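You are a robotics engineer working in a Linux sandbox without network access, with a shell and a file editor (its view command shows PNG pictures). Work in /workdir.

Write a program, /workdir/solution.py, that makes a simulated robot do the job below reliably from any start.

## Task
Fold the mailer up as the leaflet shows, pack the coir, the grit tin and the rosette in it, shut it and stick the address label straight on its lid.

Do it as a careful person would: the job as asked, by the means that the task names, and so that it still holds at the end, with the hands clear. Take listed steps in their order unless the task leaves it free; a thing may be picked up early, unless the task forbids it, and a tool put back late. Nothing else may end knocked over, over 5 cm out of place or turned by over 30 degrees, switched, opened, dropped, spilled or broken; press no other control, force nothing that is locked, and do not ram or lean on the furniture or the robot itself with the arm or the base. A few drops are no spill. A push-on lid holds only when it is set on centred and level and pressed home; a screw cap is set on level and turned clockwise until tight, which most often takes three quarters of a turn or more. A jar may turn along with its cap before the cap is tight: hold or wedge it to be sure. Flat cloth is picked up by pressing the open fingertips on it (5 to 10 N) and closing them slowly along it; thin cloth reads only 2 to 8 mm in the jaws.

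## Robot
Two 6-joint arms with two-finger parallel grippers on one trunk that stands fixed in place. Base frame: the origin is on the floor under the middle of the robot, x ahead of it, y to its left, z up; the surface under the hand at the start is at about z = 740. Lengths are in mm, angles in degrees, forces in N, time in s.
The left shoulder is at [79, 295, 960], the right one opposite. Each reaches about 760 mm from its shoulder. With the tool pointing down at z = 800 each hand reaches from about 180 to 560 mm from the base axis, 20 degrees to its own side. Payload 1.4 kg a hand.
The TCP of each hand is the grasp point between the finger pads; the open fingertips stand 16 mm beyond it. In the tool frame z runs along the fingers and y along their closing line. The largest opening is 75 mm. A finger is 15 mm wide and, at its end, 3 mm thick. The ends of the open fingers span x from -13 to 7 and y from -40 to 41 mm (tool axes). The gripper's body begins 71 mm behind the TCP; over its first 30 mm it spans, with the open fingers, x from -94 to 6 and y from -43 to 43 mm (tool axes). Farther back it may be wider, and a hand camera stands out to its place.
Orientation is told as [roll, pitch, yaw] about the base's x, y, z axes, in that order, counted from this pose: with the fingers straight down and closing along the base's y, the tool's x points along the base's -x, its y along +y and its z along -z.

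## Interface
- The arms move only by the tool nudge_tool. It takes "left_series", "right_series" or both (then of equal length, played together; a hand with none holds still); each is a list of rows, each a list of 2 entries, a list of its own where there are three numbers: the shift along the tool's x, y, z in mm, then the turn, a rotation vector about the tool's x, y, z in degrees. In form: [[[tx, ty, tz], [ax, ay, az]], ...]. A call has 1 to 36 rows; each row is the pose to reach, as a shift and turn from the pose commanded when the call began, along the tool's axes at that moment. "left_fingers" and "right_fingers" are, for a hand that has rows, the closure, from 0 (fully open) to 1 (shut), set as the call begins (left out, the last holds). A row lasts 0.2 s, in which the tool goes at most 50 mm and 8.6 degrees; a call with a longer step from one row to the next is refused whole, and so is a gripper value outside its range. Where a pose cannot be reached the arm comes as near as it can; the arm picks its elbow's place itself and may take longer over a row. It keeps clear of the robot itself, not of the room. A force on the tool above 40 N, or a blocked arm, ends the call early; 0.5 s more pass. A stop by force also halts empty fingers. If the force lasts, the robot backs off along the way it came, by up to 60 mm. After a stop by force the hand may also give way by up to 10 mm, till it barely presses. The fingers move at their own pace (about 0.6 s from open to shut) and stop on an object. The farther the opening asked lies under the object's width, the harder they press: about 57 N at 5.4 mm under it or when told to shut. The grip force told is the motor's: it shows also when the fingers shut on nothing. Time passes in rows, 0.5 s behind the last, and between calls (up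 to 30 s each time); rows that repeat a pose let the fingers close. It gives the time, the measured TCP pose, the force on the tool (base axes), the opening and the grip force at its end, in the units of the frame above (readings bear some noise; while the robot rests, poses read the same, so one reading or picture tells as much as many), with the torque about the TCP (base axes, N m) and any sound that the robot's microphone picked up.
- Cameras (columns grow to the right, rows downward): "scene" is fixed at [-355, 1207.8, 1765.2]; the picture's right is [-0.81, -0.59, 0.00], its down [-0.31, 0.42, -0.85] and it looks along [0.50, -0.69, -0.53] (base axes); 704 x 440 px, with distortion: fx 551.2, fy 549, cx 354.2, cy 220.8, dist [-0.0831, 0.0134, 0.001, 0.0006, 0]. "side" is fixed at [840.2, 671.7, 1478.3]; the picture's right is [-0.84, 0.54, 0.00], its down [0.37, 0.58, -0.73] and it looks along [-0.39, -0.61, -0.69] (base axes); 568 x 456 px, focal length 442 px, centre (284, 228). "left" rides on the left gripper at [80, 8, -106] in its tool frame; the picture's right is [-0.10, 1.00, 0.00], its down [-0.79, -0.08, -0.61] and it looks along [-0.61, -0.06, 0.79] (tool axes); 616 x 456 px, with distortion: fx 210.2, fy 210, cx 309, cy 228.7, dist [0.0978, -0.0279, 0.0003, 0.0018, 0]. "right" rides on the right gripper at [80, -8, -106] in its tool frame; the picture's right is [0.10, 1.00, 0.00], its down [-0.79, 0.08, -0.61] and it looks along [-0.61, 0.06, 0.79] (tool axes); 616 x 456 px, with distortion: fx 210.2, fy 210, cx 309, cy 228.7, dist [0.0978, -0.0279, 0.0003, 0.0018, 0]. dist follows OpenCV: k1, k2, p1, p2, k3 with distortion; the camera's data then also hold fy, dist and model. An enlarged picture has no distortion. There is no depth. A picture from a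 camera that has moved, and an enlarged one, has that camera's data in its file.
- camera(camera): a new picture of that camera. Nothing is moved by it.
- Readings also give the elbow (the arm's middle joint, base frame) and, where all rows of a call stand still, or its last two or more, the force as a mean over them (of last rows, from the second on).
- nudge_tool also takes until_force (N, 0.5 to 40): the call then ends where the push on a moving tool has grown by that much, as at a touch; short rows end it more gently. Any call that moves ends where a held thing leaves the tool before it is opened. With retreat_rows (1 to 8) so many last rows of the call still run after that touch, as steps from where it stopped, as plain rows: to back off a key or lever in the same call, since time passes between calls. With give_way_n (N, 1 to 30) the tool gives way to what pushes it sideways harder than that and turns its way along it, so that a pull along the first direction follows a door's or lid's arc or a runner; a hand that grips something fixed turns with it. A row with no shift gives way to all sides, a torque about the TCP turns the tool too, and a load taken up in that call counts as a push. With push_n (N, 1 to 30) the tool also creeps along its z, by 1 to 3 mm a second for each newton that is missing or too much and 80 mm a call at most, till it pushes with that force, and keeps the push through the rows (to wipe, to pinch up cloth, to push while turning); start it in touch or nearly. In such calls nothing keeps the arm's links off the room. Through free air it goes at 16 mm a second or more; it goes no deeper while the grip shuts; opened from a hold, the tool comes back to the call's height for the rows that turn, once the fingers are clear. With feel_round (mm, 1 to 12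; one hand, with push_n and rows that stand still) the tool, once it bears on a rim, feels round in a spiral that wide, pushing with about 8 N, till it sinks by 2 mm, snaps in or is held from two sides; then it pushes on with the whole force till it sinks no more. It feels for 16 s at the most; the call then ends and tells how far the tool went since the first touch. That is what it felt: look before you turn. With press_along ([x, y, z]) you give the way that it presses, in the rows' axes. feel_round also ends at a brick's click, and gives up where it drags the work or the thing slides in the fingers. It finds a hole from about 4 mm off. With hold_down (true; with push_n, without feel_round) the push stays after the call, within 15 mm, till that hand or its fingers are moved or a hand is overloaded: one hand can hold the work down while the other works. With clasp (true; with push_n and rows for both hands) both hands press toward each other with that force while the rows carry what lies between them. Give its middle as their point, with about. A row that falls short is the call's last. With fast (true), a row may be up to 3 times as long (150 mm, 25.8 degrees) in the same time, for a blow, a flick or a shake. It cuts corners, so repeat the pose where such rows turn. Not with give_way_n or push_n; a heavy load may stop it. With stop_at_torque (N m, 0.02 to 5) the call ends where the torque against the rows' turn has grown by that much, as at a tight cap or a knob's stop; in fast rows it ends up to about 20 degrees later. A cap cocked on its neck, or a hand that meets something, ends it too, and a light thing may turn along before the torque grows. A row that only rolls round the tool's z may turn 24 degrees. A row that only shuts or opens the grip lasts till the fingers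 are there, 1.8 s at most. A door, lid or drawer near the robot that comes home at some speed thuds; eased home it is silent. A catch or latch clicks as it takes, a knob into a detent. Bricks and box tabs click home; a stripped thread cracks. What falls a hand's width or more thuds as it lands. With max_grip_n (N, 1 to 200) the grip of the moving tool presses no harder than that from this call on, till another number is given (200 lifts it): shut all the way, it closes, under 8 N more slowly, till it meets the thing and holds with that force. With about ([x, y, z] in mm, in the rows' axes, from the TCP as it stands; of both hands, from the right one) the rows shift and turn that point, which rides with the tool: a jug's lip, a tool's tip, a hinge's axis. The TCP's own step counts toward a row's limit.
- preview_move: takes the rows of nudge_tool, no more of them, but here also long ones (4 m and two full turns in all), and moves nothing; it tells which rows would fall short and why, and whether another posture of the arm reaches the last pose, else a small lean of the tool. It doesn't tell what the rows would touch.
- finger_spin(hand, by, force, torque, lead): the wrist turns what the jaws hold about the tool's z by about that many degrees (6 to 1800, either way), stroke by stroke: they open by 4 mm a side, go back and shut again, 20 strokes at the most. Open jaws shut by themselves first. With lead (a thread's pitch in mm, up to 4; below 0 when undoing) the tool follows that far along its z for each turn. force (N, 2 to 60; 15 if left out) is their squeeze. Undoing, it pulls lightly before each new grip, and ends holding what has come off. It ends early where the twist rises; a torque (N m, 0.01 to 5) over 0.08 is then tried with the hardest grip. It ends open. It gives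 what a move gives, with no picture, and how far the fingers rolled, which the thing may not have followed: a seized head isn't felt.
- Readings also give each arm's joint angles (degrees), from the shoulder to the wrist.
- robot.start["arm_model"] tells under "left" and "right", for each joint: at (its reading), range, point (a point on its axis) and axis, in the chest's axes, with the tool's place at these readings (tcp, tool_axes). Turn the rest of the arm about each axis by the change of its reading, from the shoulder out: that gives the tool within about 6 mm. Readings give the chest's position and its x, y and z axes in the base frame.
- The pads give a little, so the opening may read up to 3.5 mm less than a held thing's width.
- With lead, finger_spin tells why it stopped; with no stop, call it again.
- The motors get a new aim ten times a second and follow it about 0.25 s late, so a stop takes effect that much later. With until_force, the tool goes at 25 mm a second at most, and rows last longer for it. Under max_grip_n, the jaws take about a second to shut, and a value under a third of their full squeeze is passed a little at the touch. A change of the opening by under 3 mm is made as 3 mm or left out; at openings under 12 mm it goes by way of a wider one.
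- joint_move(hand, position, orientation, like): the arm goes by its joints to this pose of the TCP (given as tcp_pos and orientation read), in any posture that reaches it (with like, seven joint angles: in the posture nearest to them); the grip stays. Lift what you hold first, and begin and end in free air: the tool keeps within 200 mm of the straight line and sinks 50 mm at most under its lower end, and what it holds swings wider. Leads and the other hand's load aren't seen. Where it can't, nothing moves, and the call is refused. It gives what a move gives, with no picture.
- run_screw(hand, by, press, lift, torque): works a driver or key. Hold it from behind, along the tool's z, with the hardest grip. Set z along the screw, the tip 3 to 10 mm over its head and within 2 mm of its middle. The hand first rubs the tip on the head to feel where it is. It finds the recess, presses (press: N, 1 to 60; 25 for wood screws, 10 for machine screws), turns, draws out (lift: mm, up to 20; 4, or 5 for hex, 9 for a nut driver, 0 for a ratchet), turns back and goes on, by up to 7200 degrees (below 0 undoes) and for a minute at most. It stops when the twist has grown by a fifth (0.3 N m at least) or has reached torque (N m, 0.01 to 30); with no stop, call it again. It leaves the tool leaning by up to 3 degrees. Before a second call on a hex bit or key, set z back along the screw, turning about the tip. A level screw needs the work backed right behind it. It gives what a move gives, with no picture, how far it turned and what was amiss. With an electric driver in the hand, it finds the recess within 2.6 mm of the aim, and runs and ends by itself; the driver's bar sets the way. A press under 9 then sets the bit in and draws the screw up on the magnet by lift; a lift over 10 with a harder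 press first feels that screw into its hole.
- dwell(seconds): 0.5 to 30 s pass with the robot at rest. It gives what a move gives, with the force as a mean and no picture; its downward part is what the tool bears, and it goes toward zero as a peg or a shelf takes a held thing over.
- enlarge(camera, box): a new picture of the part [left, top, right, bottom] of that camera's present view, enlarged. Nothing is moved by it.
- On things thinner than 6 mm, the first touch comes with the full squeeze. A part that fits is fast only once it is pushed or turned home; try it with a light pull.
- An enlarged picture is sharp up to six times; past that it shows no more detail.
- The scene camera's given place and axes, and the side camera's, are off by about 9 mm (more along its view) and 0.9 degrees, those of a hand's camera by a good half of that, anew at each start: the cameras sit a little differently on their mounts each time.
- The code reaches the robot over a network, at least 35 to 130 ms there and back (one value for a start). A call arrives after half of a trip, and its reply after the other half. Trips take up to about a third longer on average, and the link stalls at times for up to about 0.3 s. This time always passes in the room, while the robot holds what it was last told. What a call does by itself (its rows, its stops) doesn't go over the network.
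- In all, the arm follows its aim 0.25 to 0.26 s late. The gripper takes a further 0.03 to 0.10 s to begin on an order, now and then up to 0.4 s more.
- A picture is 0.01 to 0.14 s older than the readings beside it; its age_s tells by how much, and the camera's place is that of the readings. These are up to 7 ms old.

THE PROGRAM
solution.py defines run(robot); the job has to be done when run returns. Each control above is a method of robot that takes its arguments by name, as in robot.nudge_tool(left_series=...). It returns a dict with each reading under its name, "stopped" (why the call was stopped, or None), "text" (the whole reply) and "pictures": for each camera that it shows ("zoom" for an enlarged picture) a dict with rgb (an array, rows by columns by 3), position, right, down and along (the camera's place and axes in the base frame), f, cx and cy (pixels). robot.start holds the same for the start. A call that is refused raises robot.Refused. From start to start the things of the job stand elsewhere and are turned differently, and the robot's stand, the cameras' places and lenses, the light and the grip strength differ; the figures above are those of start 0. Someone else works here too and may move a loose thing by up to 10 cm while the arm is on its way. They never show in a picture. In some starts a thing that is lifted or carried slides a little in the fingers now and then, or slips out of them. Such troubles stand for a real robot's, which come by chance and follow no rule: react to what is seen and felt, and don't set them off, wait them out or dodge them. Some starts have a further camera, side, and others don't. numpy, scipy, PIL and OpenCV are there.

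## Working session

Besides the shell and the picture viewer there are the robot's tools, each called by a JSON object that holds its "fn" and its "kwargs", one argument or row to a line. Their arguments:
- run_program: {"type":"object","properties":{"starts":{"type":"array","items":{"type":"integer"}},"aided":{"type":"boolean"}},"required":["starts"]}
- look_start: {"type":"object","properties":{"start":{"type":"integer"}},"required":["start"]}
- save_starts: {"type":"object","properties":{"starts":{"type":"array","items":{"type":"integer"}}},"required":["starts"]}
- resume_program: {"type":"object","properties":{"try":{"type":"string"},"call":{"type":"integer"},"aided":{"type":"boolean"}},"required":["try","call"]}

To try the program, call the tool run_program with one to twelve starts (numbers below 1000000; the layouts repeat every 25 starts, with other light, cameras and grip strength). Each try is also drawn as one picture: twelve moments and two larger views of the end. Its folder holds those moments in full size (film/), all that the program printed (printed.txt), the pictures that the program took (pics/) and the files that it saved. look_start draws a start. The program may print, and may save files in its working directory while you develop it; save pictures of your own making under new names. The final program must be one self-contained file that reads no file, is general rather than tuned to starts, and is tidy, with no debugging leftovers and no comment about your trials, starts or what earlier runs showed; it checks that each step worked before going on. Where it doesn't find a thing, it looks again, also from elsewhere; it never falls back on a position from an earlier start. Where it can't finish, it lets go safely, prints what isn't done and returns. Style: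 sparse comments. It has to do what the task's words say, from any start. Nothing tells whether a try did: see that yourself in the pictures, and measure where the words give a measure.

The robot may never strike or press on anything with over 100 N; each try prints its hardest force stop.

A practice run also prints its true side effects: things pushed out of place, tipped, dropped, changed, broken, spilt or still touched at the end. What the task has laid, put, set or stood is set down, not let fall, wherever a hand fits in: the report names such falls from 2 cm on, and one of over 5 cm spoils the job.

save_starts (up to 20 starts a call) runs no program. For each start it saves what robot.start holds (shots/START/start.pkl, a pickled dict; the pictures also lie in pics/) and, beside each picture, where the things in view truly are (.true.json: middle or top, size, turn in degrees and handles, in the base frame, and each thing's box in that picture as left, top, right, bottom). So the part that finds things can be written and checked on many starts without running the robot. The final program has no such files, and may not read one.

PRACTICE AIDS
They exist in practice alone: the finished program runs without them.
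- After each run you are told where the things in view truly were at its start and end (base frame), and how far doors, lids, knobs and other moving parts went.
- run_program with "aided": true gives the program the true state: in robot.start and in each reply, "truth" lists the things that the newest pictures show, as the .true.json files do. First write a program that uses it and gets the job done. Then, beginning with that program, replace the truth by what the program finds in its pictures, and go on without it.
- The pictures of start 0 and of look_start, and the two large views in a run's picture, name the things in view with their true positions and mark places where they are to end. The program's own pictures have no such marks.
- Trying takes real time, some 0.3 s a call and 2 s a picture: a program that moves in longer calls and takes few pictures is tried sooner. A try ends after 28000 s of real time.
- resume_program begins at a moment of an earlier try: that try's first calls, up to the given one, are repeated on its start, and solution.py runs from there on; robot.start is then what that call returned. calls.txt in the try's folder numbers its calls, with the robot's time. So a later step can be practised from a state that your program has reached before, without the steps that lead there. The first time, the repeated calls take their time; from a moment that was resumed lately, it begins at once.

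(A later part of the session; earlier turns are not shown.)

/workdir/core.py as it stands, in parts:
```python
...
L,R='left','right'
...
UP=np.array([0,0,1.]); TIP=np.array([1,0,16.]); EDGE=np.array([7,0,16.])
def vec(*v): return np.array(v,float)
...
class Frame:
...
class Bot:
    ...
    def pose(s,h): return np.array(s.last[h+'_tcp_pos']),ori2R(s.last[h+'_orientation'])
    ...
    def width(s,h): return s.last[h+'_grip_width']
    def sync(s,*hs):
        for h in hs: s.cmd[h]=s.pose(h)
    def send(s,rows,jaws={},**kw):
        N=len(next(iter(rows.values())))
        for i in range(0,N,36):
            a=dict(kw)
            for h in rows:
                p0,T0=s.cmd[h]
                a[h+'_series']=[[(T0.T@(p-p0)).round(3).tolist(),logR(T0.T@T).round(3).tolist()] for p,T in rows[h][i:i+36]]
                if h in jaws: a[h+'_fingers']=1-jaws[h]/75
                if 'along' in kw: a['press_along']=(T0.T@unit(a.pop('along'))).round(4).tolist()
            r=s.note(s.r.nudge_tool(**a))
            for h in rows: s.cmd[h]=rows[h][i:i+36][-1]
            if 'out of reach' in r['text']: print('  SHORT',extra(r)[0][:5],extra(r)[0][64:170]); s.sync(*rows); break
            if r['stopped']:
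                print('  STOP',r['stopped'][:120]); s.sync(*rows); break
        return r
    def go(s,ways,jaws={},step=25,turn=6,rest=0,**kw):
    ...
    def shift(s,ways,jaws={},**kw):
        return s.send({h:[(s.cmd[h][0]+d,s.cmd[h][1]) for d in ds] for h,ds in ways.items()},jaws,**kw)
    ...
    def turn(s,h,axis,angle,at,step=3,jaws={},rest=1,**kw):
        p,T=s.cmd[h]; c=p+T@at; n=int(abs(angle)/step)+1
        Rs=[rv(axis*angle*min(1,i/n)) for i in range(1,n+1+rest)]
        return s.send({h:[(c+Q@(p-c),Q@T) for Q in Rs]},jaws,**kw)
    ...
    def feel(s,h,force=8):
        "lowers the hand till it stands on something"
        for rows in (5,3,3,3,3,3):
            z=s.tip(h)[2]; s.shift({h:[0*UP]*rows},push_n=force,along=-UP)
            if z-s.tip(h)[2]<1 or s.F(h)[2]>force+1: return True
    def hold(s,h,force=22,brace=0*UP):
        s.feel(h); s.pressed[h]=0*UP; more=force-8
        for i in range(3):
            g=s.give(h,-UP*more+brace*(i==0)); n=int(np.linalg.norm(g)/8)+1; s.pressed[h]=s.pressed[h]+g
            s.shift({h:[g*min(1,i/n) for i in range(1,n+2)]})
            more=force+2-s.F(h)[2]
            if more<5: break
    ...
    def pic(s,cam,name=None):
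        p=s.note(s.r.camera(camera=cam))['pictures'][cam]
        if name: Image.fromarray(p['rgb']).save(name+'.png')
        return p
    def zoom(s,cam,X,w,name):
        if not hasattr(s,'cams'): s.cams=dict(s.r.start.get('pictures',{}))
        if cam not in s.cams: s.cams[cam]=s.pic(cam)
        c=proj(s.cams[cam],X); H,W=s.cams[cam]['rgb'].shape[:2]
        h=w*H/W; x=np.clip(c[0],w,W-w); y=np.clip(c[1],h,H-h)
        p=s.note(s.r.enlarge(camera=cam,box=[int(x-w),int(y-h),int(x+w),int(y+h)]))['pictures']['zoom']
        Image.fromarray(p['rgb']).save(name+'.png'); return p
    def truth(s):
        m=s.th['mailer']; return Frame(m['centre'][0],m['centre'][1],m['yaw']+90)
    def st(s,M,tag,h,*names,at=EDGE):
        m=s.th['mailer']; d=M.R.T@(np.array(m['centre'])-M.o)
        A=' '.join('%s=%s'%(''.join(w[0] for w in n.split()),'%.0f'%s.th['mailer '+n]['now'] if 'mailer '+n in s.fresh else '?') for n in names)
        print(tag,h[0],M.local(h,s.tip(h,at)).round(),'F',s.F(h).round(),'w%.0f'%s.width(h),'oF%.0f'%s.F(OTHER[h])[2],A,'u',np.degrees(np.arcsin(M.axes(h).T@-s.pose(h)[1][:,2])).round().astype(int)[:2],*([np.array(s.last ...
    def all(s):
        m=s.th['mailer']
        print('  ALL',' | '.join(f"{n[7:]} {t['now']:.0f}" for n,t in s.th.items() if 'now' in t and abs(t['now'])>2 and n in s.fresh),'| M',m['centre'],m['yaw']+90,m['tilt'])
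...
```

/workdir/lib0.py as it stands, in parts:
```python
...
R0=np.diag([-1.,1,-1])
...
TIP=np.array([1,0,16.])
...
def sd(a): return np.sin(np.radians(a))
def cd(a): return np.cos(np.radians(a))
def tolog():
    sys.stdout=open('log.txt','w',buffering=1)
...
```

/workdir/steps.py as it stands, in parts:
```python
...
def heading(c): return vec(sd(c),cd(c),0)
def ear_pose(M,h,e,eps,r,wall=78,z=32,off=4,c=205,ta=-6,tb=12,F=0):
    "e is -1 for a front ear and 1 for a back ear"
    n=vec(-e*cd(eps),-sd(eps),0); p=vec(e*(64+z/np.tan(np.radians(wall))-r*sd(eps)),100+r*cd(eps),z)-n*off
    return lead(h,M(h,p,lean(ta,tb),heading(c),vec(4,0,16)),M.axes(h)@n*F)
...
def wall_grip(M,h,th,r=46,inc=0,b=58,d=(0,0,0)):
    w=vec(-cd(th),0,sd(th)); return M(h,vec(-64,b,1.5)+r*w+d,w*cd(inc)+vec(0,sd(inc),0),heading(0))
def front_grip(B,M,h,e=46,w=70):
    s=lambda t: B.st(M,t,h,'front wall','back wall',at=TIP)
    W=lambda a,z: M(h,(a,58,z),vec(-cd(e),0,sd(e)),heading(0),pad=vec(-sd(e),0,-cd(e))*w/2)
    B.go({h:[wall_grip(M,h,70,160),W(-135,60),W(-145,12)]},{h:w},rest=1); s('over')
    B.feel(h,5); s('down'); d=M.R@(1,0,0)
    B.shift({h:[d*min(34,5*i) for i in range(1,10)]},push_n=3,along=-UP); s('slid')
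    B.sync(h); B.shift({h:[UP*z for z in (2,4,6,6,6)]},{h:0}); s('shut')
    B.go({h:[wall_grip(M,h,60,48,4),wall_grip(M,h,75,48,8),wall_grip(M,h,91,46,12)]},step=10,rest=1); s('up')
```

View /workdir/v/a.png

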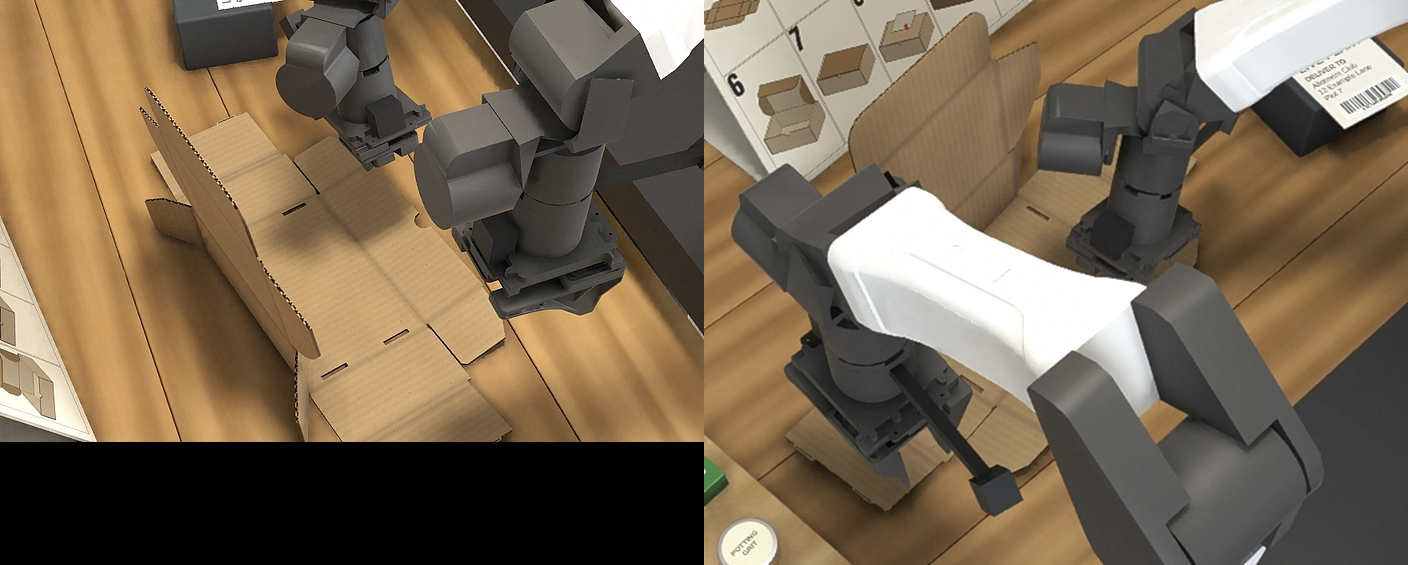

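```bash
cd /workdir; python3 - <<'E'
s=open('steps.py').read()
s=s.replace("""[wall_grip(M,h,70,160),W(-135,60),W(-145,12)]},{h:w},rest=1); s('over')""","""[wall_grip(M,h,70,160),W(-156,60),W(-158,12)]},{h:w},rest=1); s('over')""")
s=s.replace("B.shift({h:[d*min(34,5*i) for i in range(1,10)]},push_n=3,along=-UP); s('slid')","B.shift({h:[d*min(50,6*i) for i in range(1,11)]},push_n=3,along=-UP); s('slid')")
s=s.replace("def front_grip(B,M,h,e=46,w=70):","def front_grip(B,M,h,e=46,w=60):")
s=s.replace("""B.sync(h); B.shift({h:[UP*z for z in (2,4,6,6,6)]},{h:0}); s('shut')""","""B.sync(h); B.shift({h:[UP*z for z in (3,7,11,11,11)]},{h:0}); s('shut'); M=B.truth()""")
open('steps.py','w').write(s)
E
```

```text
(no output)
```

{"fn": "resume_program", "kwargs": {
  "try": "078_start15",
  "call": 106,
  "aided": true
}}

```text
start 15: the program ran to its end; ended at 237 s after 10 calls; force stops 0; side effects: parcel front is still touched; picture: runs/082_start15/film.png
truly, at the start (base frame, mm): mailer middle [368.0, 19.0, 741.0], turned -91.0 degrees; coir middle [482.0, 425.0, 760.0], turned -83.0 degrees; mailer inside top [372.0, 19.0, 743.0], turned -91.0 degrees; grit tin middle [398.0, 415.0, 760.0], turned -83.0 degrees; rosette middle [315.0, 407.0, 766.0], turned -83.0 degrees; address label middle [375.0, -320.0, 815.0], turned -100.0 degrees; mailer right front ear middle [269.0, -109.0, 741.0], turned to -0.0 degrees (shut 90.0, open 0.0); mailer front wall middle [269.0, 20.0, 741.0], turned to 0.0 degrees (shut 90.0, open 0.0); mailer right outer wall middle [366.0, -119.0, 741.0], turned to 0.0 degrees (shut 90.0, open 0.0); mailer right wall top middle [365.0, -157.0, 741.0], turned to 0.0 degrees (shut 90.0, open 0.0); mailer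 right inner wall middle [365.0, -194.0, 741.0], turned to 0.0 degrees (shut 90.0, open 0.0); mailer left front ear middle [272.0, 149.0, 741.0], turned to -0.0 degrees (shut 90.0, open 0.0); mailer right back ear middle [463.0, -111.0, 741.0], turned to 0.0 degrees (shut 90.0, open 0.0); mailer back wall middle [466.0, 18.0, 741.0], turned to -0.0 degrees (shut 90.0, open 0.0); mailer left outer wall middle [369.0, 157.0, 741.0], turned to 0.0 degrees (shut 90.0, open 0.0); goods board middle [398.0, 415.0, 744.0], turned -83.0 degrees
truly, at the end (base frame, mm): mailer middle [476.0, 77.0, 745.0], turned -76.0 degrees; coir middle [482.0, 425.0, 760.0], turned -83.0 degrees; mailer inside top [480.0, 78.0, 747.0], turned -76.0 degrees; grit tin middle [398.0, 415.0, 760.0], turned -83.0 degrees; rosette middle [315.0, 407.0, 766.0], turned -83.0 degrees; address label middle [375.0, -320.0, 815.0], turned -100.0 degrees; mailer right front ear middle [442.0, -65.0, 774.0], turned to -1.3 degrees (shut 90.0, open 0.0); mailer front wall middle [411.0, 60.0, 779.0], turned to 84.7 degrees (shut 90.0, open 0.0); mailer right outer wall middle [509.0, -57.0, 741.0], turned to 2.1 degrees (shut 90.0, open 0.0); mailer right wall top middle [518.0, -94.0, 742.0], turned to 1.3 degrees (shut 90.0, open 0.0); mailer back wall middle [543.0, 92.0, 779.0], turned to 82.0 degrees (shut 90.0, open 0.0); mailer right back ear middle [584.0, -27.0, 772.0], turned to -23.5 degrees (shut 90.0, open 0.0); mailer right inner wall middle [527.0, -129.0, 746.0], turned to 6.4 degrees (shut 90.0, open 0.0); mailer right lid wing middle [589.0, -21.0, 871.0], turned to 0.2 degrees (shut 90.0, open 0.0); mailer lid middle [561.0, 93.0, 875.0], turned to -3.3 degrees (shut 90.0, open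 0.0); mailer left front ear middle [380.0, 185.0, 783.0], turned to 0.0 degrees (shut 90.0, open 0.0)
truly, parts that move: mailer right front ear turns from 90 (shut) to 0 (open) degrees: -0 at the start, -1.3 to 0.8 on the way, -1.3 at the end; mailer front wall turns from 90 (shut) to 0 (open) degrees: 0 at the start, 0 to 84.7 on the way, 84.7 at the end; mailer right outer wall turns from 90 (shut) to 0 (open) degrees: 0 at the start, 0 to 2.1 on the way, 2.1 at the end; mailer right wall top turns from 90 (shut) to 0 (open) degrees: 0 at the start, 0 to 1.3 on the way, 1.3 at the end; mailer right inner wall turns from 90 (shut) to 0 (open) degrees: 0 at the start, 0 to 6.4 on the way, 6.4 at the end; mailer left front ear turns from 90 (shut) to 0 (open) degrees: -0 at the start, -0 to -0 on the way, 0 at the end; mailer right back ear turns from 90 (shut) to 0 (open) degrees: 0 at the start, -31.4 to 0 on the way, -23.5 at the end; mailer back wall turns from 90 (shut) to 0 (open) degrees: -0 at the start, -0 to 89.3 on the way, 82 at the end
```

```bash
cd /workdir; ./lg
```

```text
  SHORT right 3 (row 23: the arm would meet the robot's body; short by 4.0 mm and 0.0 degrees)
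over r [-131.   61.   37.] F [-0. -1.  2.] w60 oF-1 fw=13 bw=89 u [-43  -1] M 0 0 1 r0 t0
  SHORT right  (row 1: the arm would meet the robot's body; short by 0.0 mm and 0.0 degrees)
  SHORT right  (row 1: the arm would meet the robot's body; short by 0.0 mm and 0.0 degrees)
down r [-130.   59.   36.] F [-0. -2.  3.] w60 oF-0 fw=13 bw=89 u [-44   0] M 0 0 1 r0 t0
slid r [-80.  62.  29.] F [-3. -3.  2.] w60 oF-1 fw=13 bw=86 u [-45  -1] M 22 4 2 r4 t0
shut r [-73.  58.  46.] F [ 1.  3. -2.] w2 oF-1 fw=41 bw=82 u [-47  -1] M 36 11 3 r6 t1
up r [-38.  61.  58.] F [-3. -2. 12.] w2 oF0 fw=85 bw=82 u [-5 10] M 31 6 5 r5 t2
  ALL right inner wall 6 | front wall 85 | right outer wall 2 | back wall 82 | right back ear -24 | lid -3 | M [476.0, 77.0, 745.0] 14.0 2
116 237.1 s enlarge
```

```bash
cd /workdir; python3 - <<'E'
s=open('steps.py').read()
i=s.index('def front_grip')
s=s[:i]+'''def front_grip(B,M,h,e=49,w=60):
    s=lambda t: B.st(M,t,h,'front wall','back wall',at=TIP)
    W=lambda a,z: M(h,(a,58,z),vec(-cd(e),0,sd(e)),heading(0),pad=vec(-sd(e),0,-cd(e))*w/2)
    B.go({h:[wall_grip(M,h,70,160),W(-152,60),W(-152,10)]},{h:w},rest=1); s('over')
    B.feel(h,5); s('down'); d=M.R@(1,0,0)
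    B.shift({h:[d*min(38,6*i) for i in range(1,9)]},push_n=3,along=-UP); s('slid')
    B.sync(h); B.shift({h:[UP*z for z in (3,7,11,11,11)]},{h:0}); s('shut')
    if B.width(h)<1: raise SystemExit('missed')
    B.sync(h); B.turn(h,M.R@(0,1,0),91-e,TIP+(0,0,56),step=4,push_n=4,along=-UP); s('up')
def tow(B,h,M,T,force=3):
    "slides the box, held by a wall, from M to T"
    B.sync(h); p,A=B.pose(h); Q=T.R@M.R.T
    B.go({h:(T.o+Q@(p-M.o),Q@A)},step=15,turn=4,rest=1,push_n=force,along=-UP); B.st(T,'towed',h,'front wall','back wall',at=TIP)
def back_ear(B,M,h,start=-35):
    s=lambda t: B.st(M,t,h,h+' back ear','back wall','front wall',at=vec(4,0,16))
    def P(eps,r=45,off=4,F=2,z=36):
        c,ta,tb=[np.interp(eps,[-55,0,30,60,90,120,150],v) for v in ([240,240,228,210,195,190,188],[5,-10,-20,-25,-22,-22,-22],[34,34,32,30,20,15,12])]
        return ear_pose(M,h,1,eps,r,88,z,off,c,ta,tb,F)
    B.go({h:[P(0,110,0,0,120),P(start,92,26,0,50),P(start,90,26,0),P(start,50,24,0)]},{h:0},rest=1); s('behind')
    for w in [[(start,48),(0,48)],[(30,46),(60,45)],[(90,44),(120,44)],[(140,44),(155,44)]]:
        B.go({h:[P(*v) for v in w]},step=8,rest=1); s(w[-1][0])
    B.go({h:[P(120,44,4,0),P(85,48,8,0),P(70,55,14,0),P(70,55,14,0,90)]},step=15,rest=1); s('off')
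def front_ear(B,M,h):
    s=lambda t: B.st(M,t,h,h+' front ear','front wall','back wall',at=vec(4,0,16))
    P=lambda eps,r=45,off=4,F=2,z=36: ear_pose(M,h,-1,eps,r,90,z,off,198-max(0,eps)/16,-6+max(0,eps)/25,8+max(0,eps)/12,F)
    B.go({h:[P(0,52,24,0,100),P(0,50,24,0)]},{h:0},rest=1); s('behind')
    for w in [[(20,48),(45,46),(70,45)],[(90,44),(120,44)],[(140,44),(155,44)]]:
        B.go({h:[P(*v) for v in w]},step=8,rest=1); s(w[-1][0])
    B.go({h:[P(120,44,4,0),P(85,48,8,0),P(70,55,14,0),P(70,55,14,0,90)]},step=15,rest=1); s('off')
'''
open('steps.py','w').write(s)
E
cat > solution.py <<'E'
import sys; sys.path.insert(0,'/workdir')
from steps import *
def run(robot):
    tolog(); B=Bot(robot); B.pic('scene'); M=B.truth()
    B.go({L:(vec(300,330,930),R0)})
    front_grip(B,M,R); T=Frame(380,60,0); tow(B,R,B.truth(),T); tow(B,R,B.truth(),T); B.hold(R,18); B.st(T,'held',R,'front wall',at=TIP); B.all()
    M=B.truth(); front_ear(B,M,L); back_ear(B,M,L)
    B.zoom('scene',M.o+(0,0,40),130,'s1'); B.zoom('side',M.o+(0,0,40),130,'s2')
E
```

```text
(no output)
```

{"fn": "resume_program", "kwargs": {
  "try": "078_start15",
  "call": 106,
  "aided": true
}}

```text
start 15: the program ran to its end; ended at 267 s after 25 calls; force stops 1, the hardest at 40 N; side effects: parcel front is still touched; picture: runs/083_start15/film.png
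truly, at the start (base frame, mm): mailer middle [368.0, 19.0, 741.0], turned -91.0 degrees; coir middle [482.0, 425.0, 760.0], turned -83.0 degrees; mailer inside top [372.0, 19.0, 743.0], turned -91.0 degrees; grit tin middle [398.0, 415.0, 760.0], turned -83.0 degrees; rosette middle [315.0, 407.0, 766.0], turned -83.0 degrees; address label middle [375.0, -320.0, 815.0], turned -100.0 degrees; mailer right front ear middle [269.0, -109.0, 741.0], turned to -0.0 degrees (shut 90.0, open 0.0); mailer front wall middle [269.0, 20.0, 741.0], turned to 0.0 degrees (shut 90.0, open 0.0); mailer right outer wall middle [366.0, -119.0, 741.0], turned to 0.0 degrees (shut 90.0, open 0.0); mailer right wall top middle [365.0, -157.0, 741.0], turned to 0.0 degrees (shut 90.0, open 0.0); mailer right inner wall middle [365.0, -194.0, 741.0], turned to 0.0 degrees (shut 90.0, open 0.0); mailer left front ear middle [272.0, 149.0, 741.0], turned to -0.0 degrees (shut 90.0, open 0.0); mailer right back ear middle [463.0, -111.0, 741.0], turned to 0.0 degrees (shut 90.0, open 0.0); mailer back wall middle [466.0, 18.0, 741.0], turned to -0.0 degrees (shut 90.0, open 0.0); mailer left outer wall middle [369.0, 157.0, 741.0], turned to 0.0 degrees (shut 90.0, open 0.0); goods board middle [398.0, 415.0, 744.0], turned -83.0 degrees
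truly, at the end (base frame, mm): mailer middle [368.0, 59.0, 742.0], turned -91.0 degrees; coir middle [482.0, 425.0, 760.0], turned -83.0 degrees; mailer inside top [372.0, 58.0, 743.0], turned -91.0 degrees; grit tin middle [398.0, 415.0, 760.0], turned -83.0 degrees; rosette middle [315.0, 407.0, 766.0], turned -83.0 degrees; address label middle [375.0, -320.0, 815.0], turned -100.0 degrees; mailer right front ear middle [301.0, -69.0, 775.0], turned to 0.8 degrees (shut 90.0, open 0.0); mailer left back ear middle [415.0, 172.0, 778.0], turned to 59.1 degrees (shut 90.0, open 0.0); mailer left lid wing middle [458.0, 174.0, 872.0], turned to 4.2 degrees (shut 90.0, open 0.0); mailer front wall middle [303.0, 60.0, 776.0], turned to 89.3 degrees (shut 90.0, open 0.0); mailer left front ear middle [321.0, 184.0, 775.0], turned to 30.3 degrees (shut 90.0, open 0.0); mailer left outer wall middle [371.0, 196.0, 742.0], turned to -0.0 degrees (shut 90.0, open 0.0); mailer left wall top middle [372.0, 234.0, 742.0], turned to 0.3 degrees (shut 90.0, open 0.0); mailer left inner wall middle [373.0, 271.0, 750.0], turned to 13.3 degrees (shut 90.0, open 0.0); mailer right outer wall middle [364.0, -79.0, 742.0], turned to 0.1 degrees (shut 90.0, open 0.0); mailer right wall top middle [364.0, -117.0, 742.0], turned to 0.4 degrees (shut 90.0, open 0.0)
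truly, parts that move: mailer right front ear turns from 90 (shut) to 0 (open) degrees: -0 at the start, -0 to 0.8 on the way, 0.8 at the end; mailer front wall turns from 90 (shut) to 0 (open) degrees: 0 at the start, 0 to 89.5 on the way, 89.3 at the end; mailer right outer wall turns from 90 (shut) to 0 (open) degrees: 0 at the start, 0 to 0.2 on the way, 0.1 at the end; mailer right wall top turns from 90 (shut) to 0 (open) degrees: 0 at the start, 0 to 0.5 on the way, 0.4 at the end; mailer right inner wall turns from 90 (shut) to 0 (open) degrees: 0 at the start, 0 to 6.4 on the way, 6.4 at the end; mailer left front ear turns from 90 (shut) to 0 (open) degrees: -0 at the start, -0 to 59.8 on the way, 30.3 at the end; mailer right back ear turns from 90 (shut) to 0 (open) degrees: 0 at the start, -31.4 to 0 on the way, -31.4 at the end; mailer back wall turns from 90 (shut) to 0 (open) degrees: -0 at the start, -0 to 92.2 on the way, 80.5 at the end
```

```bash
cd /workdir; ./lg
```

```text
over r [-125.   60.   29.] F [-0. -0.  2.] w60 oF-0 fw=13 bw=89 u [-40  -1] M 0 0 1 r0 t0
down r [-124.   62.   26.] F [-4. -0.  9.] w60 oF-1 fw=13 bw=89 u [-42  -1] M 0 0 1 r0 t0
  STOP stopped in row 4 (right hand): the force on the tool passed its limit at 40 N (the readings are from after the stop); th
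slid r [-117.   61.   26.] F [ 1.  3. -0.] w60 oF-1 fw=13 bw=89 u [-41  -1] M 0 0 1 r0 t0
shut r [-110.   60.   43.] F [ 1.  1. -2.] w3 oF-0 fw=39 bw=84 u [-44  -1] M 5 14 1 r6 t0
up r [-55.  62.  60.] F [-1.  2. 20.] w2 oF0 fw=80 bw=84 u [-5 -4] M 22 12 2 r5 t0
towed r [-91.  67.  63.] F [6. 4. 4.] w2 oF0 fw=86 bw=84 u [-1 -4] M -10 -4 1 r0 t0
towed r [-88.  65.  62.] F [-1. -2.  6.] w2 oF0 fw=89 bw=84 u [ 0 -4] M -12 -1 1 r-1 t0
held r [-89.  64.  60.] F [-2. -3. 18.] w2 oF-1 fw=89 u [ 0 -4] M -12 -1 1 r-1 t0
  ALL left inner wall 13 | right inner wall 6 | front wall 89 | back wall 84 | right back ear -31 | lid -3 | M [368.0, 59.0, 741.0] -1.0 0
behind l [-90. 151.  35.] F [1. 0. 2.] w0 oF18 lfe=0 fw=90 bw=84 u [-6  7] M 0 0 1 r0 t0
  SHORT left   (row 12: the arm would meet the other arm; short by 7.0 mm and 1.0 degrees)
70 l [-25. 127.  35.] F [-7.  2.  1.] w0 oF19 lfe=60 fw=90 bw=? u [-3 11] M 0 0 1 r0 t0
  SHORT left  (row 1: the arm would meet the other arm; short by 7.0 mm and 1.0 degrees)
120 l [-25. 127.  35.] F [-5.  3. -0.] w0 oF19 lfe=60 fw=90 bw=? u [-3 11] M 0 0 1 r0 t0
  SHORT left  (row 1: the arm would meet the other arm; short by 7.0 mm and 1.0 degrees)
155 l [-25. 127.  35.] F [-5.  2.  1.] w0 oF20 lfe=60 fw=90 bw=? u [-3 11] M 0 0 2 r0 t0
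  SHORT left  (row 1: the arm would meet the other arm; short by 14.0 mm and 3.0 degrees)
off l [-25. 127.  35.] F [-5.  2.  2.] w0 oF19 lfe=60 fw=90 bw=? u [-3 11] M 0 0 2 r0 t0
behind l [112. 124.  37.] F [ 9.  1. -2.] w0 oF20 lbe=-31 bw=84 fw=89 u [ 0 35] M 0 0 2 r0 t0
0 l [ 63. 145.  36.] F [ 6.  1. -3.] w0 oF18 lbe=15 bw=? fw=89 u [-8 35] M 0 0 1 r0 t0
60 l [ 25. 120.  40.] F [ 4.  2. -4.] w0 oF18 lbe=65 bw=92 fw=89 u [-22  29] M 0 0 2 r0 t0
  SHORT left  (row 7: the arm would meet the other arm; short by 4.0 mm and 1.0 degrees)
120 l [25. 84. 42.] F [ 0.  2. -5.] w0 oF18 lbe=111 bw=80 fw=89 u [-21  18] M 0 0 2 r0 t0
  SHORT left  (row 1: the arm would meet the other arm; short by 8.0 mm and 2.0 degrees)
155 l [25. 84. 42.] F [-0.  1. -4.] w0 oF19 lbe=112 bw=80 fw=89 u [-22  17] M 0 0 2 r0 t0
off l [ 22. 133.  89.] F [ 0. -1. -4.] w0 oF19 lbe=59 bw=? fw=89 u [-22  24] M 0 0 2 r0 t0
131 266.8 s enlarge
```

```bash
cd /workdir; python3 - <<'E'
s=open('steps.py').read()
i=s.index('def front_grip'); j=s.index('def tow')
s=s[:i]+'''def front_grip(B,M,h,e=47,w=60,inc=20,b=74):
    s=lambda t: B.st(M,t,h,'front wall','back wall',at=TIP)
    W=lambda a,z: M(h,(a,b,z),vec(-cd(e)*cd(inc),sd(inc),sd(e)*cd(inc)),heading(0),pad=vec(-sd(e),0,-cd(e))*w/2)
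    B.go({h:[wall_grip(M,h,70,160,inc,b),W(-152,60),W(-152,10)]},{h:w},rest=1); s('over')
    B.feel(h,5); s('down'); d=M.R@(1,0,0)
    B.sync(h); B.shift({h:[3*UP]*2+[d*min(38,6*i)+3*UP for i in range(1,9)]}); s('slid')
    B.shift({h:[UP*z for z in (2,4,6,6,6)]},{h:0}); s('shut')
    if B.width(h)<1: raise SystemExit('missed')
    B.sync(h); B.turn(h,M.R@(0,1,0),92-e,TIP+(0,0,56),step=4,push_n=3,along=-UP); s('up')
'''+s[j:]
open('steps.py','w').write(s)
E
cat >> solution.py <<'E'
    B.all()
E
```

```text
(no output)
```

{"fn": "resume_program", "kwargs": {
  "try": "078_start15",
  "call": 106,
  "aided": true
}}

```text
start 15: the program ran to its end; ended at 275 s after 25 calls; force stops 1, the hardest at 62 N; side effects: parcel front is still touched; parcel right front ear is still touched; picture: runs/084_start15/film.png
truly, at the start (base frame, mm): mailer middle [368.0, 19.0, 741.0], turned -91.0 degrees; coir middle [482.0, 425.0, 760.0], turned -83.0 degrees; mailer inside top [372.0, 19.0, 743.0], turned -91.0 degrees; grit tin middle [398.0, 415.0, 760.0], turned -83.0 degrees; rosette middle [315.0, 407.0, 766.0], turned -83.0 degrees; address label middle [375.0, -320.0, 815.0], turned -100.0 degrees; mailer right front ear middle [269.0, -109.0, 741.0], turned to -0.0 degrees (shut 90.0, open 0.0); mailer front wall middle [269.0, 20.0, 741.0], turned to 0.0 degrees (shut 90.0, open 0.0); mailer right outer wall middle [366.0, -119.0, 741.0], turned to 0.0 degrees (shut 90.0, open 0.0); mailer right wall top middle [365.0, -157.0, 741.0], turned to 0.0 degrees (shut 90.0, open 0.0); mailer right inner wall middle [365.0, -194.0, 741.0], turned to 0.0 degrees (shut 90.0, open 0.0); mailer left front ear middle [272.0, 149.0, 741.0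], turned to -0.0 degrees (shut 90.0, open 0.0); mailer right back ear middle [463.0, -111.0, 741.0], turned to 0.0 degrees (shut 90.0, open 0.0); mailer back wall middle [466.0, 18.0, 741.0], turned to -0.0 degrees (shut 90.0, open 0.0); mailer left outer wall middle [369.0, 157.0, 741.0], turned to 0.0 degrees (shut 90.0, open 0.0); goods board middle [398.0, 415.0, 744.0], turned -83.0 degrees
truly, at the end (base frame, mm): mailer middle [373.0, 52.0, 742.0], turned -94.0 degrees; coir middle [482.0, 425.0, 760.0], turned -83.0 degrees; mailer inside top [377.0, 52.0, 743.0], turned -94.0 degrees; grit tin middle [398.0, 415.0, 760.0], turned -83.0 degrees; rosette middle [315.0, 407.0, 766.0], turned -83.0 degrees; address label middle [375.0, -320.0, 815.0], turned -100.0 degrees; mailer right front ear middle [303.0, -72.0, 774.0], turned to 2.8 degrees (shut 90.0, open 0.0); mailer left front ear middle [321.0, 185.0, 775.0], turned to 0.6 degrees (shut 90.0, open 0.0); mailer right outer wall middle [362.0, -85.0, 742.0], turned to 0.7 degrees (shut 90.0, open 0.0); mailer left lid wing middle [465.0, 163.0, 873.0], turned to 4.2 degrees (shut 90.0, open 0.0); mailer left outer wall middle [383.0, 190.0, 742.0], turned to -0.0 degrees (shut 90.0, open 0.0); mailer left wall top middle [386.0, 228.0, 742.0], turned to 0.3 degrees (shut 90.0, open 0.0); mailer front wall middle [311.0, 57.0, 776.0], turned to 94.1 degrees (shut 90.0, open 0.0); mailer left inner wall middle [389.0, 264.0, 750.0], turned to 13.3 degrees (shut 90.0, open 0.0); mailer right wall top middle [359.0, -123.0, 742.0], turned to 0.4 degrees (shut 90.0, open 0.0); mailer left back ear middle [465.0, 170.0, 773.0], turned to -31.2 degrees (shut 90.0, open 0.0)
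truly, parts that move: mailer right front ear turns from 90 (shut) to 0 (open) degrees: -0 at the start, -1.1 to 7.7 on the way, 2.8 at the end; mailer front wall turns from 90 (shut) to 0 (open) degrees: 0 at the start, 0 to 94.3 on the way, 94.1 at the end; mailer right outer wall turns from 90 (shut) to 0 (open) degrees: 0 at the start, 0 to 1.6 on the way, 0.7 at the end; mailer right wall top turns from 90 (shut) to 0 (open) degrees: 0 at the start, 0 to 0.5 on the way, 0.4 at the end; mailer right inner wall turns from 90 (shut) to 0 (open) degrees: 0 at the start, 0 to 6.4 on the way, 6.4 at the end; mailer left front ear turns from 90 (shut) to 0 (open) degrees: -0 at the start, -0 to 13 on the way, 0.6 at the end; mailer right back ear turns from 90 (shut) to 0 (open) degrees: 0 at the start, -31.4 to 0 on the way, -31.3 at the end; mailer back wall turns from 90 (shut) to 0 (open) degrees: -0 at the start, -0 to 89.3 on the way, 81.8 at the end
```

```bash
cd /workdir; ./lg
```

```text
  STOP stopped in row 24 (right hand): the force on the tool passed its limit at 62 N (the readings are from after the stop); t
over r [-131.   86.   29.] F [-5. -1. 11.] w60 oF-1 fw=13 bw=89 u [-40  17] M 0 0 1 r0 t0
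down r [-131.   86.   30.] F [-5. -1. 10.] w60 oF-0 fw=13 bw=89 u [-40  17] M 0 0 1 r0 t0
slid r [-93.  90.  32.] F [-4. -2.  4.] w60 oF0 fw=13 bw=89 u [-40  16] M 11 4 1 r1 t0
shut r [-82.  84.  48.] F [ 1.  2. -3.] w3 oF0 fw=42 bw=84 u [-44  17] M 28 15 2 r3 t1
up r [-24.  77.  58.] F [-3. -2. 14.] w2 oF-1 fw=86 bw=84 u [-3 17] M 45 25 4 r4 t2
towed r [-91. 103.  60.] F [5. 2. 3.] w2 oF0 fw=90 bw=84 u [ 0 16] M -23 -7 1 r2 t0
towed r [-82.  98.  59.] F [-6. -5.  8.] w2 oF-0 fw=94 bw=84 u [ 2 15] M -18 -2 1 r1 t0
held r [-82. 100.  58.] F [ 0.  1. 21.] w2 oF0 fw=94 u [ 1 15] M -17 -3 3 r1 t1
  ALL left inner wall 13 | right inner wall 6 | front wall 94 | right back ear -31 | back wall 84 | lid -3 | M [363.0, 57.0, 743.0] 1.0 1
behind l [-91. 152.  34.] F [1. 1. 2.] w0 oF21 lfe=0 fw=94 bw=? u [-5  7] M 0 0 3 r-1 t1
70 l [-29. 123.  34.] F [-1.  2.  1.] w0 oF20 lfe=13 fw=94 bw=? u [-2 12] M 13 -8 2 r-8 t0
120 l [-35.  86.  34.] F [-1.  2.  3.] w0 oF20 lfe=4 fw=94 bw=? u [ 1 16] M 16 -11 2 r-10 t0
155 l [-48.  64.  33.] F [ 3. -0. -1.] w0 oF21 lfe=3 fw=94 bw=? u [ 1 20] M 14 -9 2 r-8 t0
off l [-18. 130.  87.] F [-0. -0. -4.] w0 oF19 lfe=1 fw=94 bw=? u [-3 14] M 14 -8 2 r-8 t0
behind l [111. 130.  32.] F [ 8.  1. -3.] w0 oF20 lbe=-31 bw=? fw=94 u [ 0 33] M 12 -6 2 r-7 t0
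0 l [ 61. 150.  34.] F [ 5.  0. -3.] w0 oF20 lbe=-31 bw=? fw=94 u [-8 33] M 11 -6 2 r-6 t0
60 l [ 21. 123.  35.] F [ 3.  1. -2.] w0 oF21 lbe=-31 bw=? fw=94 u [-21  28] M 11 -6 2 r-6 t0
120 l [28. 77. 39.] F [-1.  2. -3.] w0 oF21 lbe=-31 bw=82 fw=94 u [-22  14] M 10 -5 2 r-6 t0
155 l [51. 60. 40.] F [-4.  2.  2.] w0 oF20 lbe=-31 bw=82 fw=94 u [-22  11] M 10 -5 2 r-6 t0
off l [ 23. 135.  88.] F [ 0. -0. -4.] w0 oF20 lbe=-31 bw=? fw=94 u [-22  23] M 10 -5 2 r-5 t0
  ALL left inner wall 13 | left lid wing 4 | left back ear -31 | right front ear 3 | front wall 94 | M [373.0, 52.0, 742.0] -4.0 0
131 275.1 s enlarge
```

```bash
cd /workdir; python3 - <<'E'
s=open('steps.py').read()
s=s.replace("inc=20,b=74):","inc=22,b=50):")
s=s.replace("""B.go({h:[wall_grip(M,h,70,160,inc,b),W(-152,60),W(-152,10)]},{h:w},rest=1); s('over')""","""B.go({h:[wall_grip(M,h,70,160,inc,b),W(-154,60),W(-154,30)]},{h:w}); B.go({h:W(-154,18)},step=6,rest=1); s('over')""")
open('steps.py','w').write(s)
E
```

```text
(no output)
```

{"fn": "resume_program", "kwargs": {
  "try": "078_start15",
  "call": 106,
  "aided": true
}}

```text
start 15: the program ran to its end; ended at 276 s after 26 calls; force stops 0; side effects: parcel front is still touched; picture: runs/085_start15/film.png
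truly, at the start (base frame, mm): mailer middle [368.0, 19.0, 741.0], turned -91.0 degrees; coir middle [482.0, 425.0, 760.0], turned -83.0 degrees; mailer inside top [372.0, 19.0, 743.0], turned -91.0 degrees; grit tin middle [398.0, 415.0, 760.0], turned -83.0 degrees; rosette middle [315.0, 407.0, 766.0], turned -83.0 degrees; address label middle [375.0, -320.0, 815.0], turned -100.0 degrees; mailer right front ear middle [269.0, -109.0, 741.0], turned to -0.0 degrees (shut 90.0, open 0.0); mailer front wall middle [269.0, 20.0, 741.0], turned to 0.0 degrees (shut 90.0, open 0.0); mailer right outer wall middle [366.0, -119.0, 741.0], turned to 0.0 degrees (shut 90.0, open 0.0); mailer right wall top middle [365.0, -157.0, 741.0], turned to 0.0 degrees (shut 90.0, open 0.0); mailer right inner wall middle [365.0, -194.0, 741.0], turned to 0.0 degrees (shut 90.0, open 0.0); mailer left front ear middle [272.0, 149.0, 741.0], turned to -0.0 degrees (shut 90.0, open 0.0); mailer right back ear middle [463.0, -111.0, 741.0], turned to 0.0 degrees (shut 90.0, open 0.0); mailer back wall middle [466.0, 18.0, 741.0], turned to -0.0 degrees (shut 90.0, open 0.0); mailer left outer wall middle [369.0, 157.0, 741.0], turned to 0.0 degrees (shut 90.0, open 0.0); goods board middle [398.0, 415.0, 744.0], turned -83.0 degrees
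truly, at the end (base frame, mm): mailer middle [371.0, 47.0, 742.0], turned -95.0 degrees; coir middle [482.0, 425.0, 760.0], turned -83.0 degrees; mailer inside top [375.0, 46.0, 743.0], turned -95.0 degrees; grit tin middle [398.0, 415.0, 760.0], turned -83.0 degrees; rosette middle [315.0, 407.0, 766.0], turned -83.0 degrees; address label middle [375.0, -320.0, 815.0], turned -100.0 degrees; mailer right front ear middle [299.0, -77.0, 775.0], turned to 0.7 degrees (shut 90.0, open 0.0); mailer front wall middle [309.0, 52.0, 776.0], turned to 92.0 degrees (shut 90.0, open 0.0); mailer left front ear middle [331.0, 176.0, 774.0], turned to 25.5 degrees (shut 90.0, open 0.0); mailer left lid wing middle [465.0, 157.0, 872.0], turned to 4.2 degrees (shut 90.0, open 0.0); mailer left wall top middle [385.0, 222.0, 742.0], turned to 0.3 degrees (shut 90.0, open 0.0); mailer left outer wall middle [382.0, 184.0, 742.0], turned to 0.0 degrees (shut 90.0, open 0.0); mailer left inner wall middle [388.0, 258.0, 750.0], turned to 13.3 degrees (shut 90.0, open 0.0); mailer right outer wall middle [360.0, -91.0, 742.0], turned to 0.3 degrees (shut 90.0, open 0.0); mailer left back ear middle [465.0, 164.0, 772.0], turned to -31.3 degrees (shut 90.0, open 0.0); mailer right wall top middle [357.0, -129.0, 742.0], turned to 0.3 degrees (shut 90.0, open 0.0)
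truly, parts that move: mailer right front ear turns from 90 (shut) to 0 (open) degrees: -0 at the start, -0 to 0.8 on the way, 0.7 at the end; mailer front wall turns from 90 (shut) to 0 (open) degrees: 0 at the start, 0 to 93.5 on the way, 92 at the end; mailer right outer wall turns from 90 (shut) to 0 (open) degrees: 0 at the start, 0 to 0.4 on the way, 0.3 at the end; mailer right wall top turns from 90 (shut) to 0 (open) degrees: 0 at the start, 0 to 0.5 on the way, 0.3 at the end; mailer right inner wall turns from 90 (shut) to 0 (open) degrees: 0 at the start, 0 to 6.4 on the way, 6.4 at the end; mailer left front ear turns from 90 (shut) to 0 (open) degrees: -0 at the start, -0 to 51.9 on the way, 25.5 at the end; mailer right back ear turns from 90 (shut) to 0 (open) degrees: 0 at the start, -31.4 to 0 on the way, -31.3 at the end; mailer back wall turns from 90 (shut) to 0 (open) degrees: -0 at the start, -0 to 89.3 on the way, 81.8 at the end
```

```bash
cd /workdir; ./lg
```

```text
over r [-127.   53.   36.] F [ 0. -2.  4.] w60 oF-1 fw=13 bw=89 u [-39  21] M 0 0 1 r0 t0
down r [-126.   54.   32.] F [-7. -3. 12.] w60 oF-1 fw=13 bw=89 u [-40  21] M 0 0 1 r0 t0
slid r [-87.  53.  34.] F [-3. -2.  3.] w60 oF-1 fw=13 bw=88 u [-40  21] M 19 5 2 r2 t0
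shut r [-78.  48.  50.] F [ 2.  3. -3.] w2 oF-1 fw=41 bw=83 u [-43  22] M 36 13 2 r4 t1
up r [-19.  43.  61.] F [-3. -2. 16.] w2 oF-0 fw=83 bw=83 u [-5 21] M 55 18 1 r4 t0
towed r [-95.  55.  64.] F [5. 4. 2.] w2 oF0 fw=89 bw=83 u [-2 21] M -20 -3 1 r-1 t0
towed r [-87.  57.  63.] F [-6. -3. 10.] w2 oF0 fw=93 bw=83 u [ 1 21] M -20 -3 1 r-1 t0
held r [-87.  58.  62.] F [-1.  4. 20.] w2 oF-0 fw=93 u [ 0 22] M -20 -3 2 r-1 t0
  ALL right inner wall 6 | front wall 93 | back wall 83 | right back ear -31 | lid -3 | M [360.0, 57.0, 742.0] -1.0 0
behind l [-93. 155.  36.] F [-1.  1.  4.] w0 oF19 lfe=0 fw=93 bw=83 u [-5  7] M 0 0 2 r0 t0
70 l [-34. 132.  31.] F [-7.  6.  1.] w0 oF19 lfe=42 fw=93 bw=? u [-1 10] M 2 -1 1 r-1 t0
120 l [-45. 107.  25.] F [-2. 12.  4.] w0 oF17 lfe=50 fw=93 bw=82 u [ 3 10] M 5 -5 1 r-2 t0
155 l [-60.  89.  21.] F [ 3. 13. -0.] w0 oF21 lfe=52 fw=93 bw=82 u [ 3 12] M 7 -9 1 r-2 t0
off l [-18. 134.  88.] F [ 0.  0. -4.] w0 oF19 lfe=26 fw=92 bw=? u [-3 14] M 12 -12 2 r-5 t0
behind l [107. 133.  31.] F [ 8.  1. -2.] w0 oF20 lbe=-31 bw=? fw=92 u [ 1 33] M 12 -11 2 r-4 t0
0 l [ 58. 153.  31.] F [ 5.  1. -3.] w0 oF19 lbe=-31 bw=? fw=92 u [-7 32] M 11 -11 2 r-4 t0
60 l [ 18. 125.  36.] F [ 5.  1. -3.] w0 oF20 lbe=-31 bw=? fw=92 u [-21  27] M 11 -11 2 r-4 t0
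120 l [25. 80. 37.] F [ 1.  0. -4.] w0 oF19 lbe=-31 bw=82 fw=92 u [-21  14] M 11 -11 2 r-4 t0
155 l [48. 63. 40.] F [-5.  2.  2.] w0 oF20 lbe=-31 bw=82 fw=92 u [-22  11] M 11 -10 2 r-4 t0
off l [ 20. 136.  86.] F [ 0. -0. -4.] w0 oF20 lbe=-31 bw=? fw=92 u [-22  23] M 11 -10 2 r-4 t0
  ALL left inner wall 13 | left front ear 26 | left lid wing 4 | left back ear -31 | front wall 92 | M [371.0, 47.0, 742.0] -5.0 0
132 276.3 s enlarge
```

```bash
cd /workdir; python3 - <<'E'
s=open('core.py').read()
s=s.replace("""    def send(s,rows""","""    def level(s,*hs):
        for h in hs: s.cmd[h]=(np.r_[s.cmd[h][0][:2],s.pose(h)[0][2]],s.cmd[h][1])
    def send(s,rows""")
open('core.py','w').write(s)
s=open('steps.py').read()
i=s.index('def front_grip'); j=s.index('def back_ear')
s=s[:i]+'''def front_grip(B,M,h,e=47,w=60,inc=22,b=50):
    s=lambda t: B.st(M,t,h,'front wall','back wall',at=TIP)
    W=lambda a,z: M(h,(a,b,z),vec(-cd(e)*cd(inc),sd(inc),sd(e)*cd(inc)),heading(0),pad=vec(-sd(e),0,-cd(e))*w/2)
    B.go({h:[wall_grip(M,h,70,160,inc,b),W(-154,60),W(-154,30)]},{h:w}); B.go({h:W(-154,18)},step=6,rest=1); s('over')
    B.feel(h,5); s('down'); d=M.R@(1,0,0); ax=M.R@(0,1,0)
    B.level(h); B.shift({h:[2*UP]*2+[d*min(32,6*i)+2*UP for i in range(1,8)]}); s('slid')
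    B.shift({h:[UP*z for z in (2,4,6,6,6)]},{h:0}); s('shut')
    if B.width(h)<1: raise SystemExit('missed')
    B.turn(h,ax,90-e,TIP+(0,0,62),step=4,push_n=3,along=-UP); s('up')
    B.turn(h,ax,42-90,TIP+(0,0,62),step=5,push_n=3,along=-UP); s('back'); B.level(h)
    B.shift({h:[0*UP]*2},{h:24}); s('open')
    B.shift({h:[M.R@(cd(42),0,-sd(42))*r for r in (6,12,18,18)]}); s('deeper')
    B.shift({h:[0*UP]*3},{h:0}); s('shut')
    B.turn(h,ax,80-42,TIP+(0,0,48),step=4,push_n=3,along=-UP); s('up'); B.level(h)
def tow(B,h,M,T,force=3):
    "slides the box, held by a wall, from M to T"
    p,A=B.cmd[h]; Q=T.R@M.R.T
    B.go({h:(T.o+Q@(p-M.o),Q@A)},step=15,turn=4,rest=1,push_n=force,along=-UP); B.level(h); B.st(T,'towed',h,'front wall','back wall',at=TIP)
'''+s[j:]
s=s.replace("ear_pose(M,h,-1,eps,r,90,z,off,198","ear_pose(M,h,-1,eps,r,80,z,off,198").replace("ear_pose(M,h,1,eps,r,88,z,off,c,ta,tb,F)","ear_pose(M,h,1,eps,r,84,z,off,c,ta,tb,F)")
open('steps.py','w').write(s)
E
cat > solution.py <<'E'
import sys; sys.path.insert(0,'/workdir')
from steps import *
def run(robot):
    tolog(); B=Bot(robot); B.pic('scene'); M=B.truth()
    B.go({L:(vec(300,330,930),R0)})
    front_grip(B,M,R); T=Frame(380,60,0); tow(B,R,B.truth(),T); B.hold(R,18); B.st(T,'held',R,'front wall',at=TIP); B.all()
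    front_ear(B,B.truth(),L); back_ear(B,B.truth(),L)
    B.zoom('scene',T.o+(0,0,40),130,'s1'); B.zoom('side',T.o+(0,0,40),130,'s2'); B.all()
E
```

```text
(no output)
```

{"fn": "resume_program", "kwargs": {
  "try": "078_start15",
  "call": 106,
  "aided": true
}}

```text
start 15: the program ran to its end; ended at 285 s after 30 calls; force stops 0; side effects: parcel front is still touched; picture: runs/086_start15/film.png
truly, at the start (base frame, mm): mailer middle [368.0, 19.0, 741.0], turned -91.0 degrees; coir middle [482.0, 425.0, 760.0], turned -83.0 degrees; mailer inside top [372.0, 19.0, 743.0], turned -91.0 degrees; grit tin middle [398.0, 415.0, 760.0], turned -83.0 degrees; rosette middle [315.0, 407.0, 766.0], turned -83.0 degrees; address label middle [375.0, -320.0, 815.0], turned -100.0 degrees; mailer right front ear middle [269.0, -109.0, 741.0], turned to -0.0 degrees (shut 90.0, open 0.0); mailer front wall middle [269.0, 20.0, 741.0], turned to 0.0 degrees (shut 90.0, open 0.0); mailer right outer wall middle [366.0, -119.0, 741.0], turned to 0.0 degrees (shut 90.0, open 0.0); mailer right wall top middle [365.0, -157.0, 741.0], turned to 0.0 degrees (shut 90.0, open 0.0); mailer right inner wall middle [365.0, -194.0, 741.0], turned to 0.0 degrees (shut 90.0, open 0.0); mailer left front ear middle [272.0, 149.0, 741.0], turned to -0.0 degrees (shut 90.0, open 0.0); mailer right back ear middle [463.0, -111.0, 741.0], turned to 0.0 degrees (shut 90.0, open 0.0); mailer back wall middle [466.0, 18.0, 741.0], turned to -0.0 degrees (shut 90.0, open 0.0); mailer left outer wall middle [369.0, 157.0, 741.0], turned to 0.0 degrees (shut 90.0, open 0.0); goods board middle [398.0, 415.0, 744.0], turned -83.0 degrees
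truly, at the end (base frame, mm): mailer middle [376.0, 60.0, 741.0], turned -91.0 degrees; coir middle [482.0, 425.0, 760.0], turned -83.0 degrees; mailer inside top [380.0, 60.0, 743.0], turned -91.0 degrees; grit tin middle [398.0, 415.0, 760.0], turned -83.0 degrees; rosette middle [315.0, 407.0, 766.0], turned -83.0 degrees; address label middle [375.0, -320.0, 815.0], turned -100.0 degrees; mailer right front ear middle [298.0, -67.0, 773.0], turned to 0.7 degrees (shut 90.0, open 0.0); mailer front wall middle [300.0, 61.0, 774.0], turned to 70.8 degrees (shut 90.0, open 0.0); mailer left back ear middle [421.0, 165.0, 779.0], turned to 76.2 degrees (shut 90.0, open 0.0); mailer left lid wing middle [469.0, 175.0, 871.0], turned to 4.2 degrees (shut 90.0, open 0.0); mailer left front ear middle [330.0, 166.0, 782.0], turned to 78.8 degrees (shut 90.0, open 0.0); mailer left outer wall middle [379.0, 198.0, 742.0], turned to -0.0 degrees (shut 90.0, open 0.0); mailer left wall top middle [380.0, 235.0, 742.0], turned to 0.1 degrees (shut 90.0, open 0.0); mailer right outer wall middle [372.0, -78.0, 742.0], turned to 0.2 degrees (shut 90.0, open 0.0); mailer left inner wall middle [381.0, 272.0, 749.0], turned to 13.2 degrees (shut 90.0, open 0.0); mailer right wall top middle [371.0, -116.0, 742.0], turned to 0.3 degrees (shut 90.0, open 0.0)
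truly, parts that move: mailer right front ear turns from 90 (shut) to 0 (open) degrees: -0 at the start, -0 to 0.8 on the way, 0.7 at the end; mailer front wall turns from 90 (shut) to 0 (open) degrees: 0 at the start, 0 to 81.7 on the way, 70.8 at the end; mailer right outer wall turns from 90 (shut) to 0 (open) degrees: 0 at the start, 0 to 1.1 on the way, 0.2 at the end; mailer right wall top turns from 90 (shut) to 0 (open) degrees: 0 at the start, 0 to 0.5 on the way, 0.3 at the end; mailer right inner wall turns from 90 (shut) to 0 (open) degrees: 0 at the start, 0 to 6.4 on the way, 6.4 at the end; mailer left front ear turns from 90 (shut) to 0 (open) degrees: -0 at the start, -0 to 153.7 on the way, 78.8 at the end; mailer right back ear turns from 90 (shut) to 0 (open) degrees: 0 at the start, -31.4 to 0 on the way, -27 at the end; mailer back wall turns from 90 (shut) to 0 (open) degrees: -0 at the start, -0 to 89.3 on the way, 79.1 at the end
```

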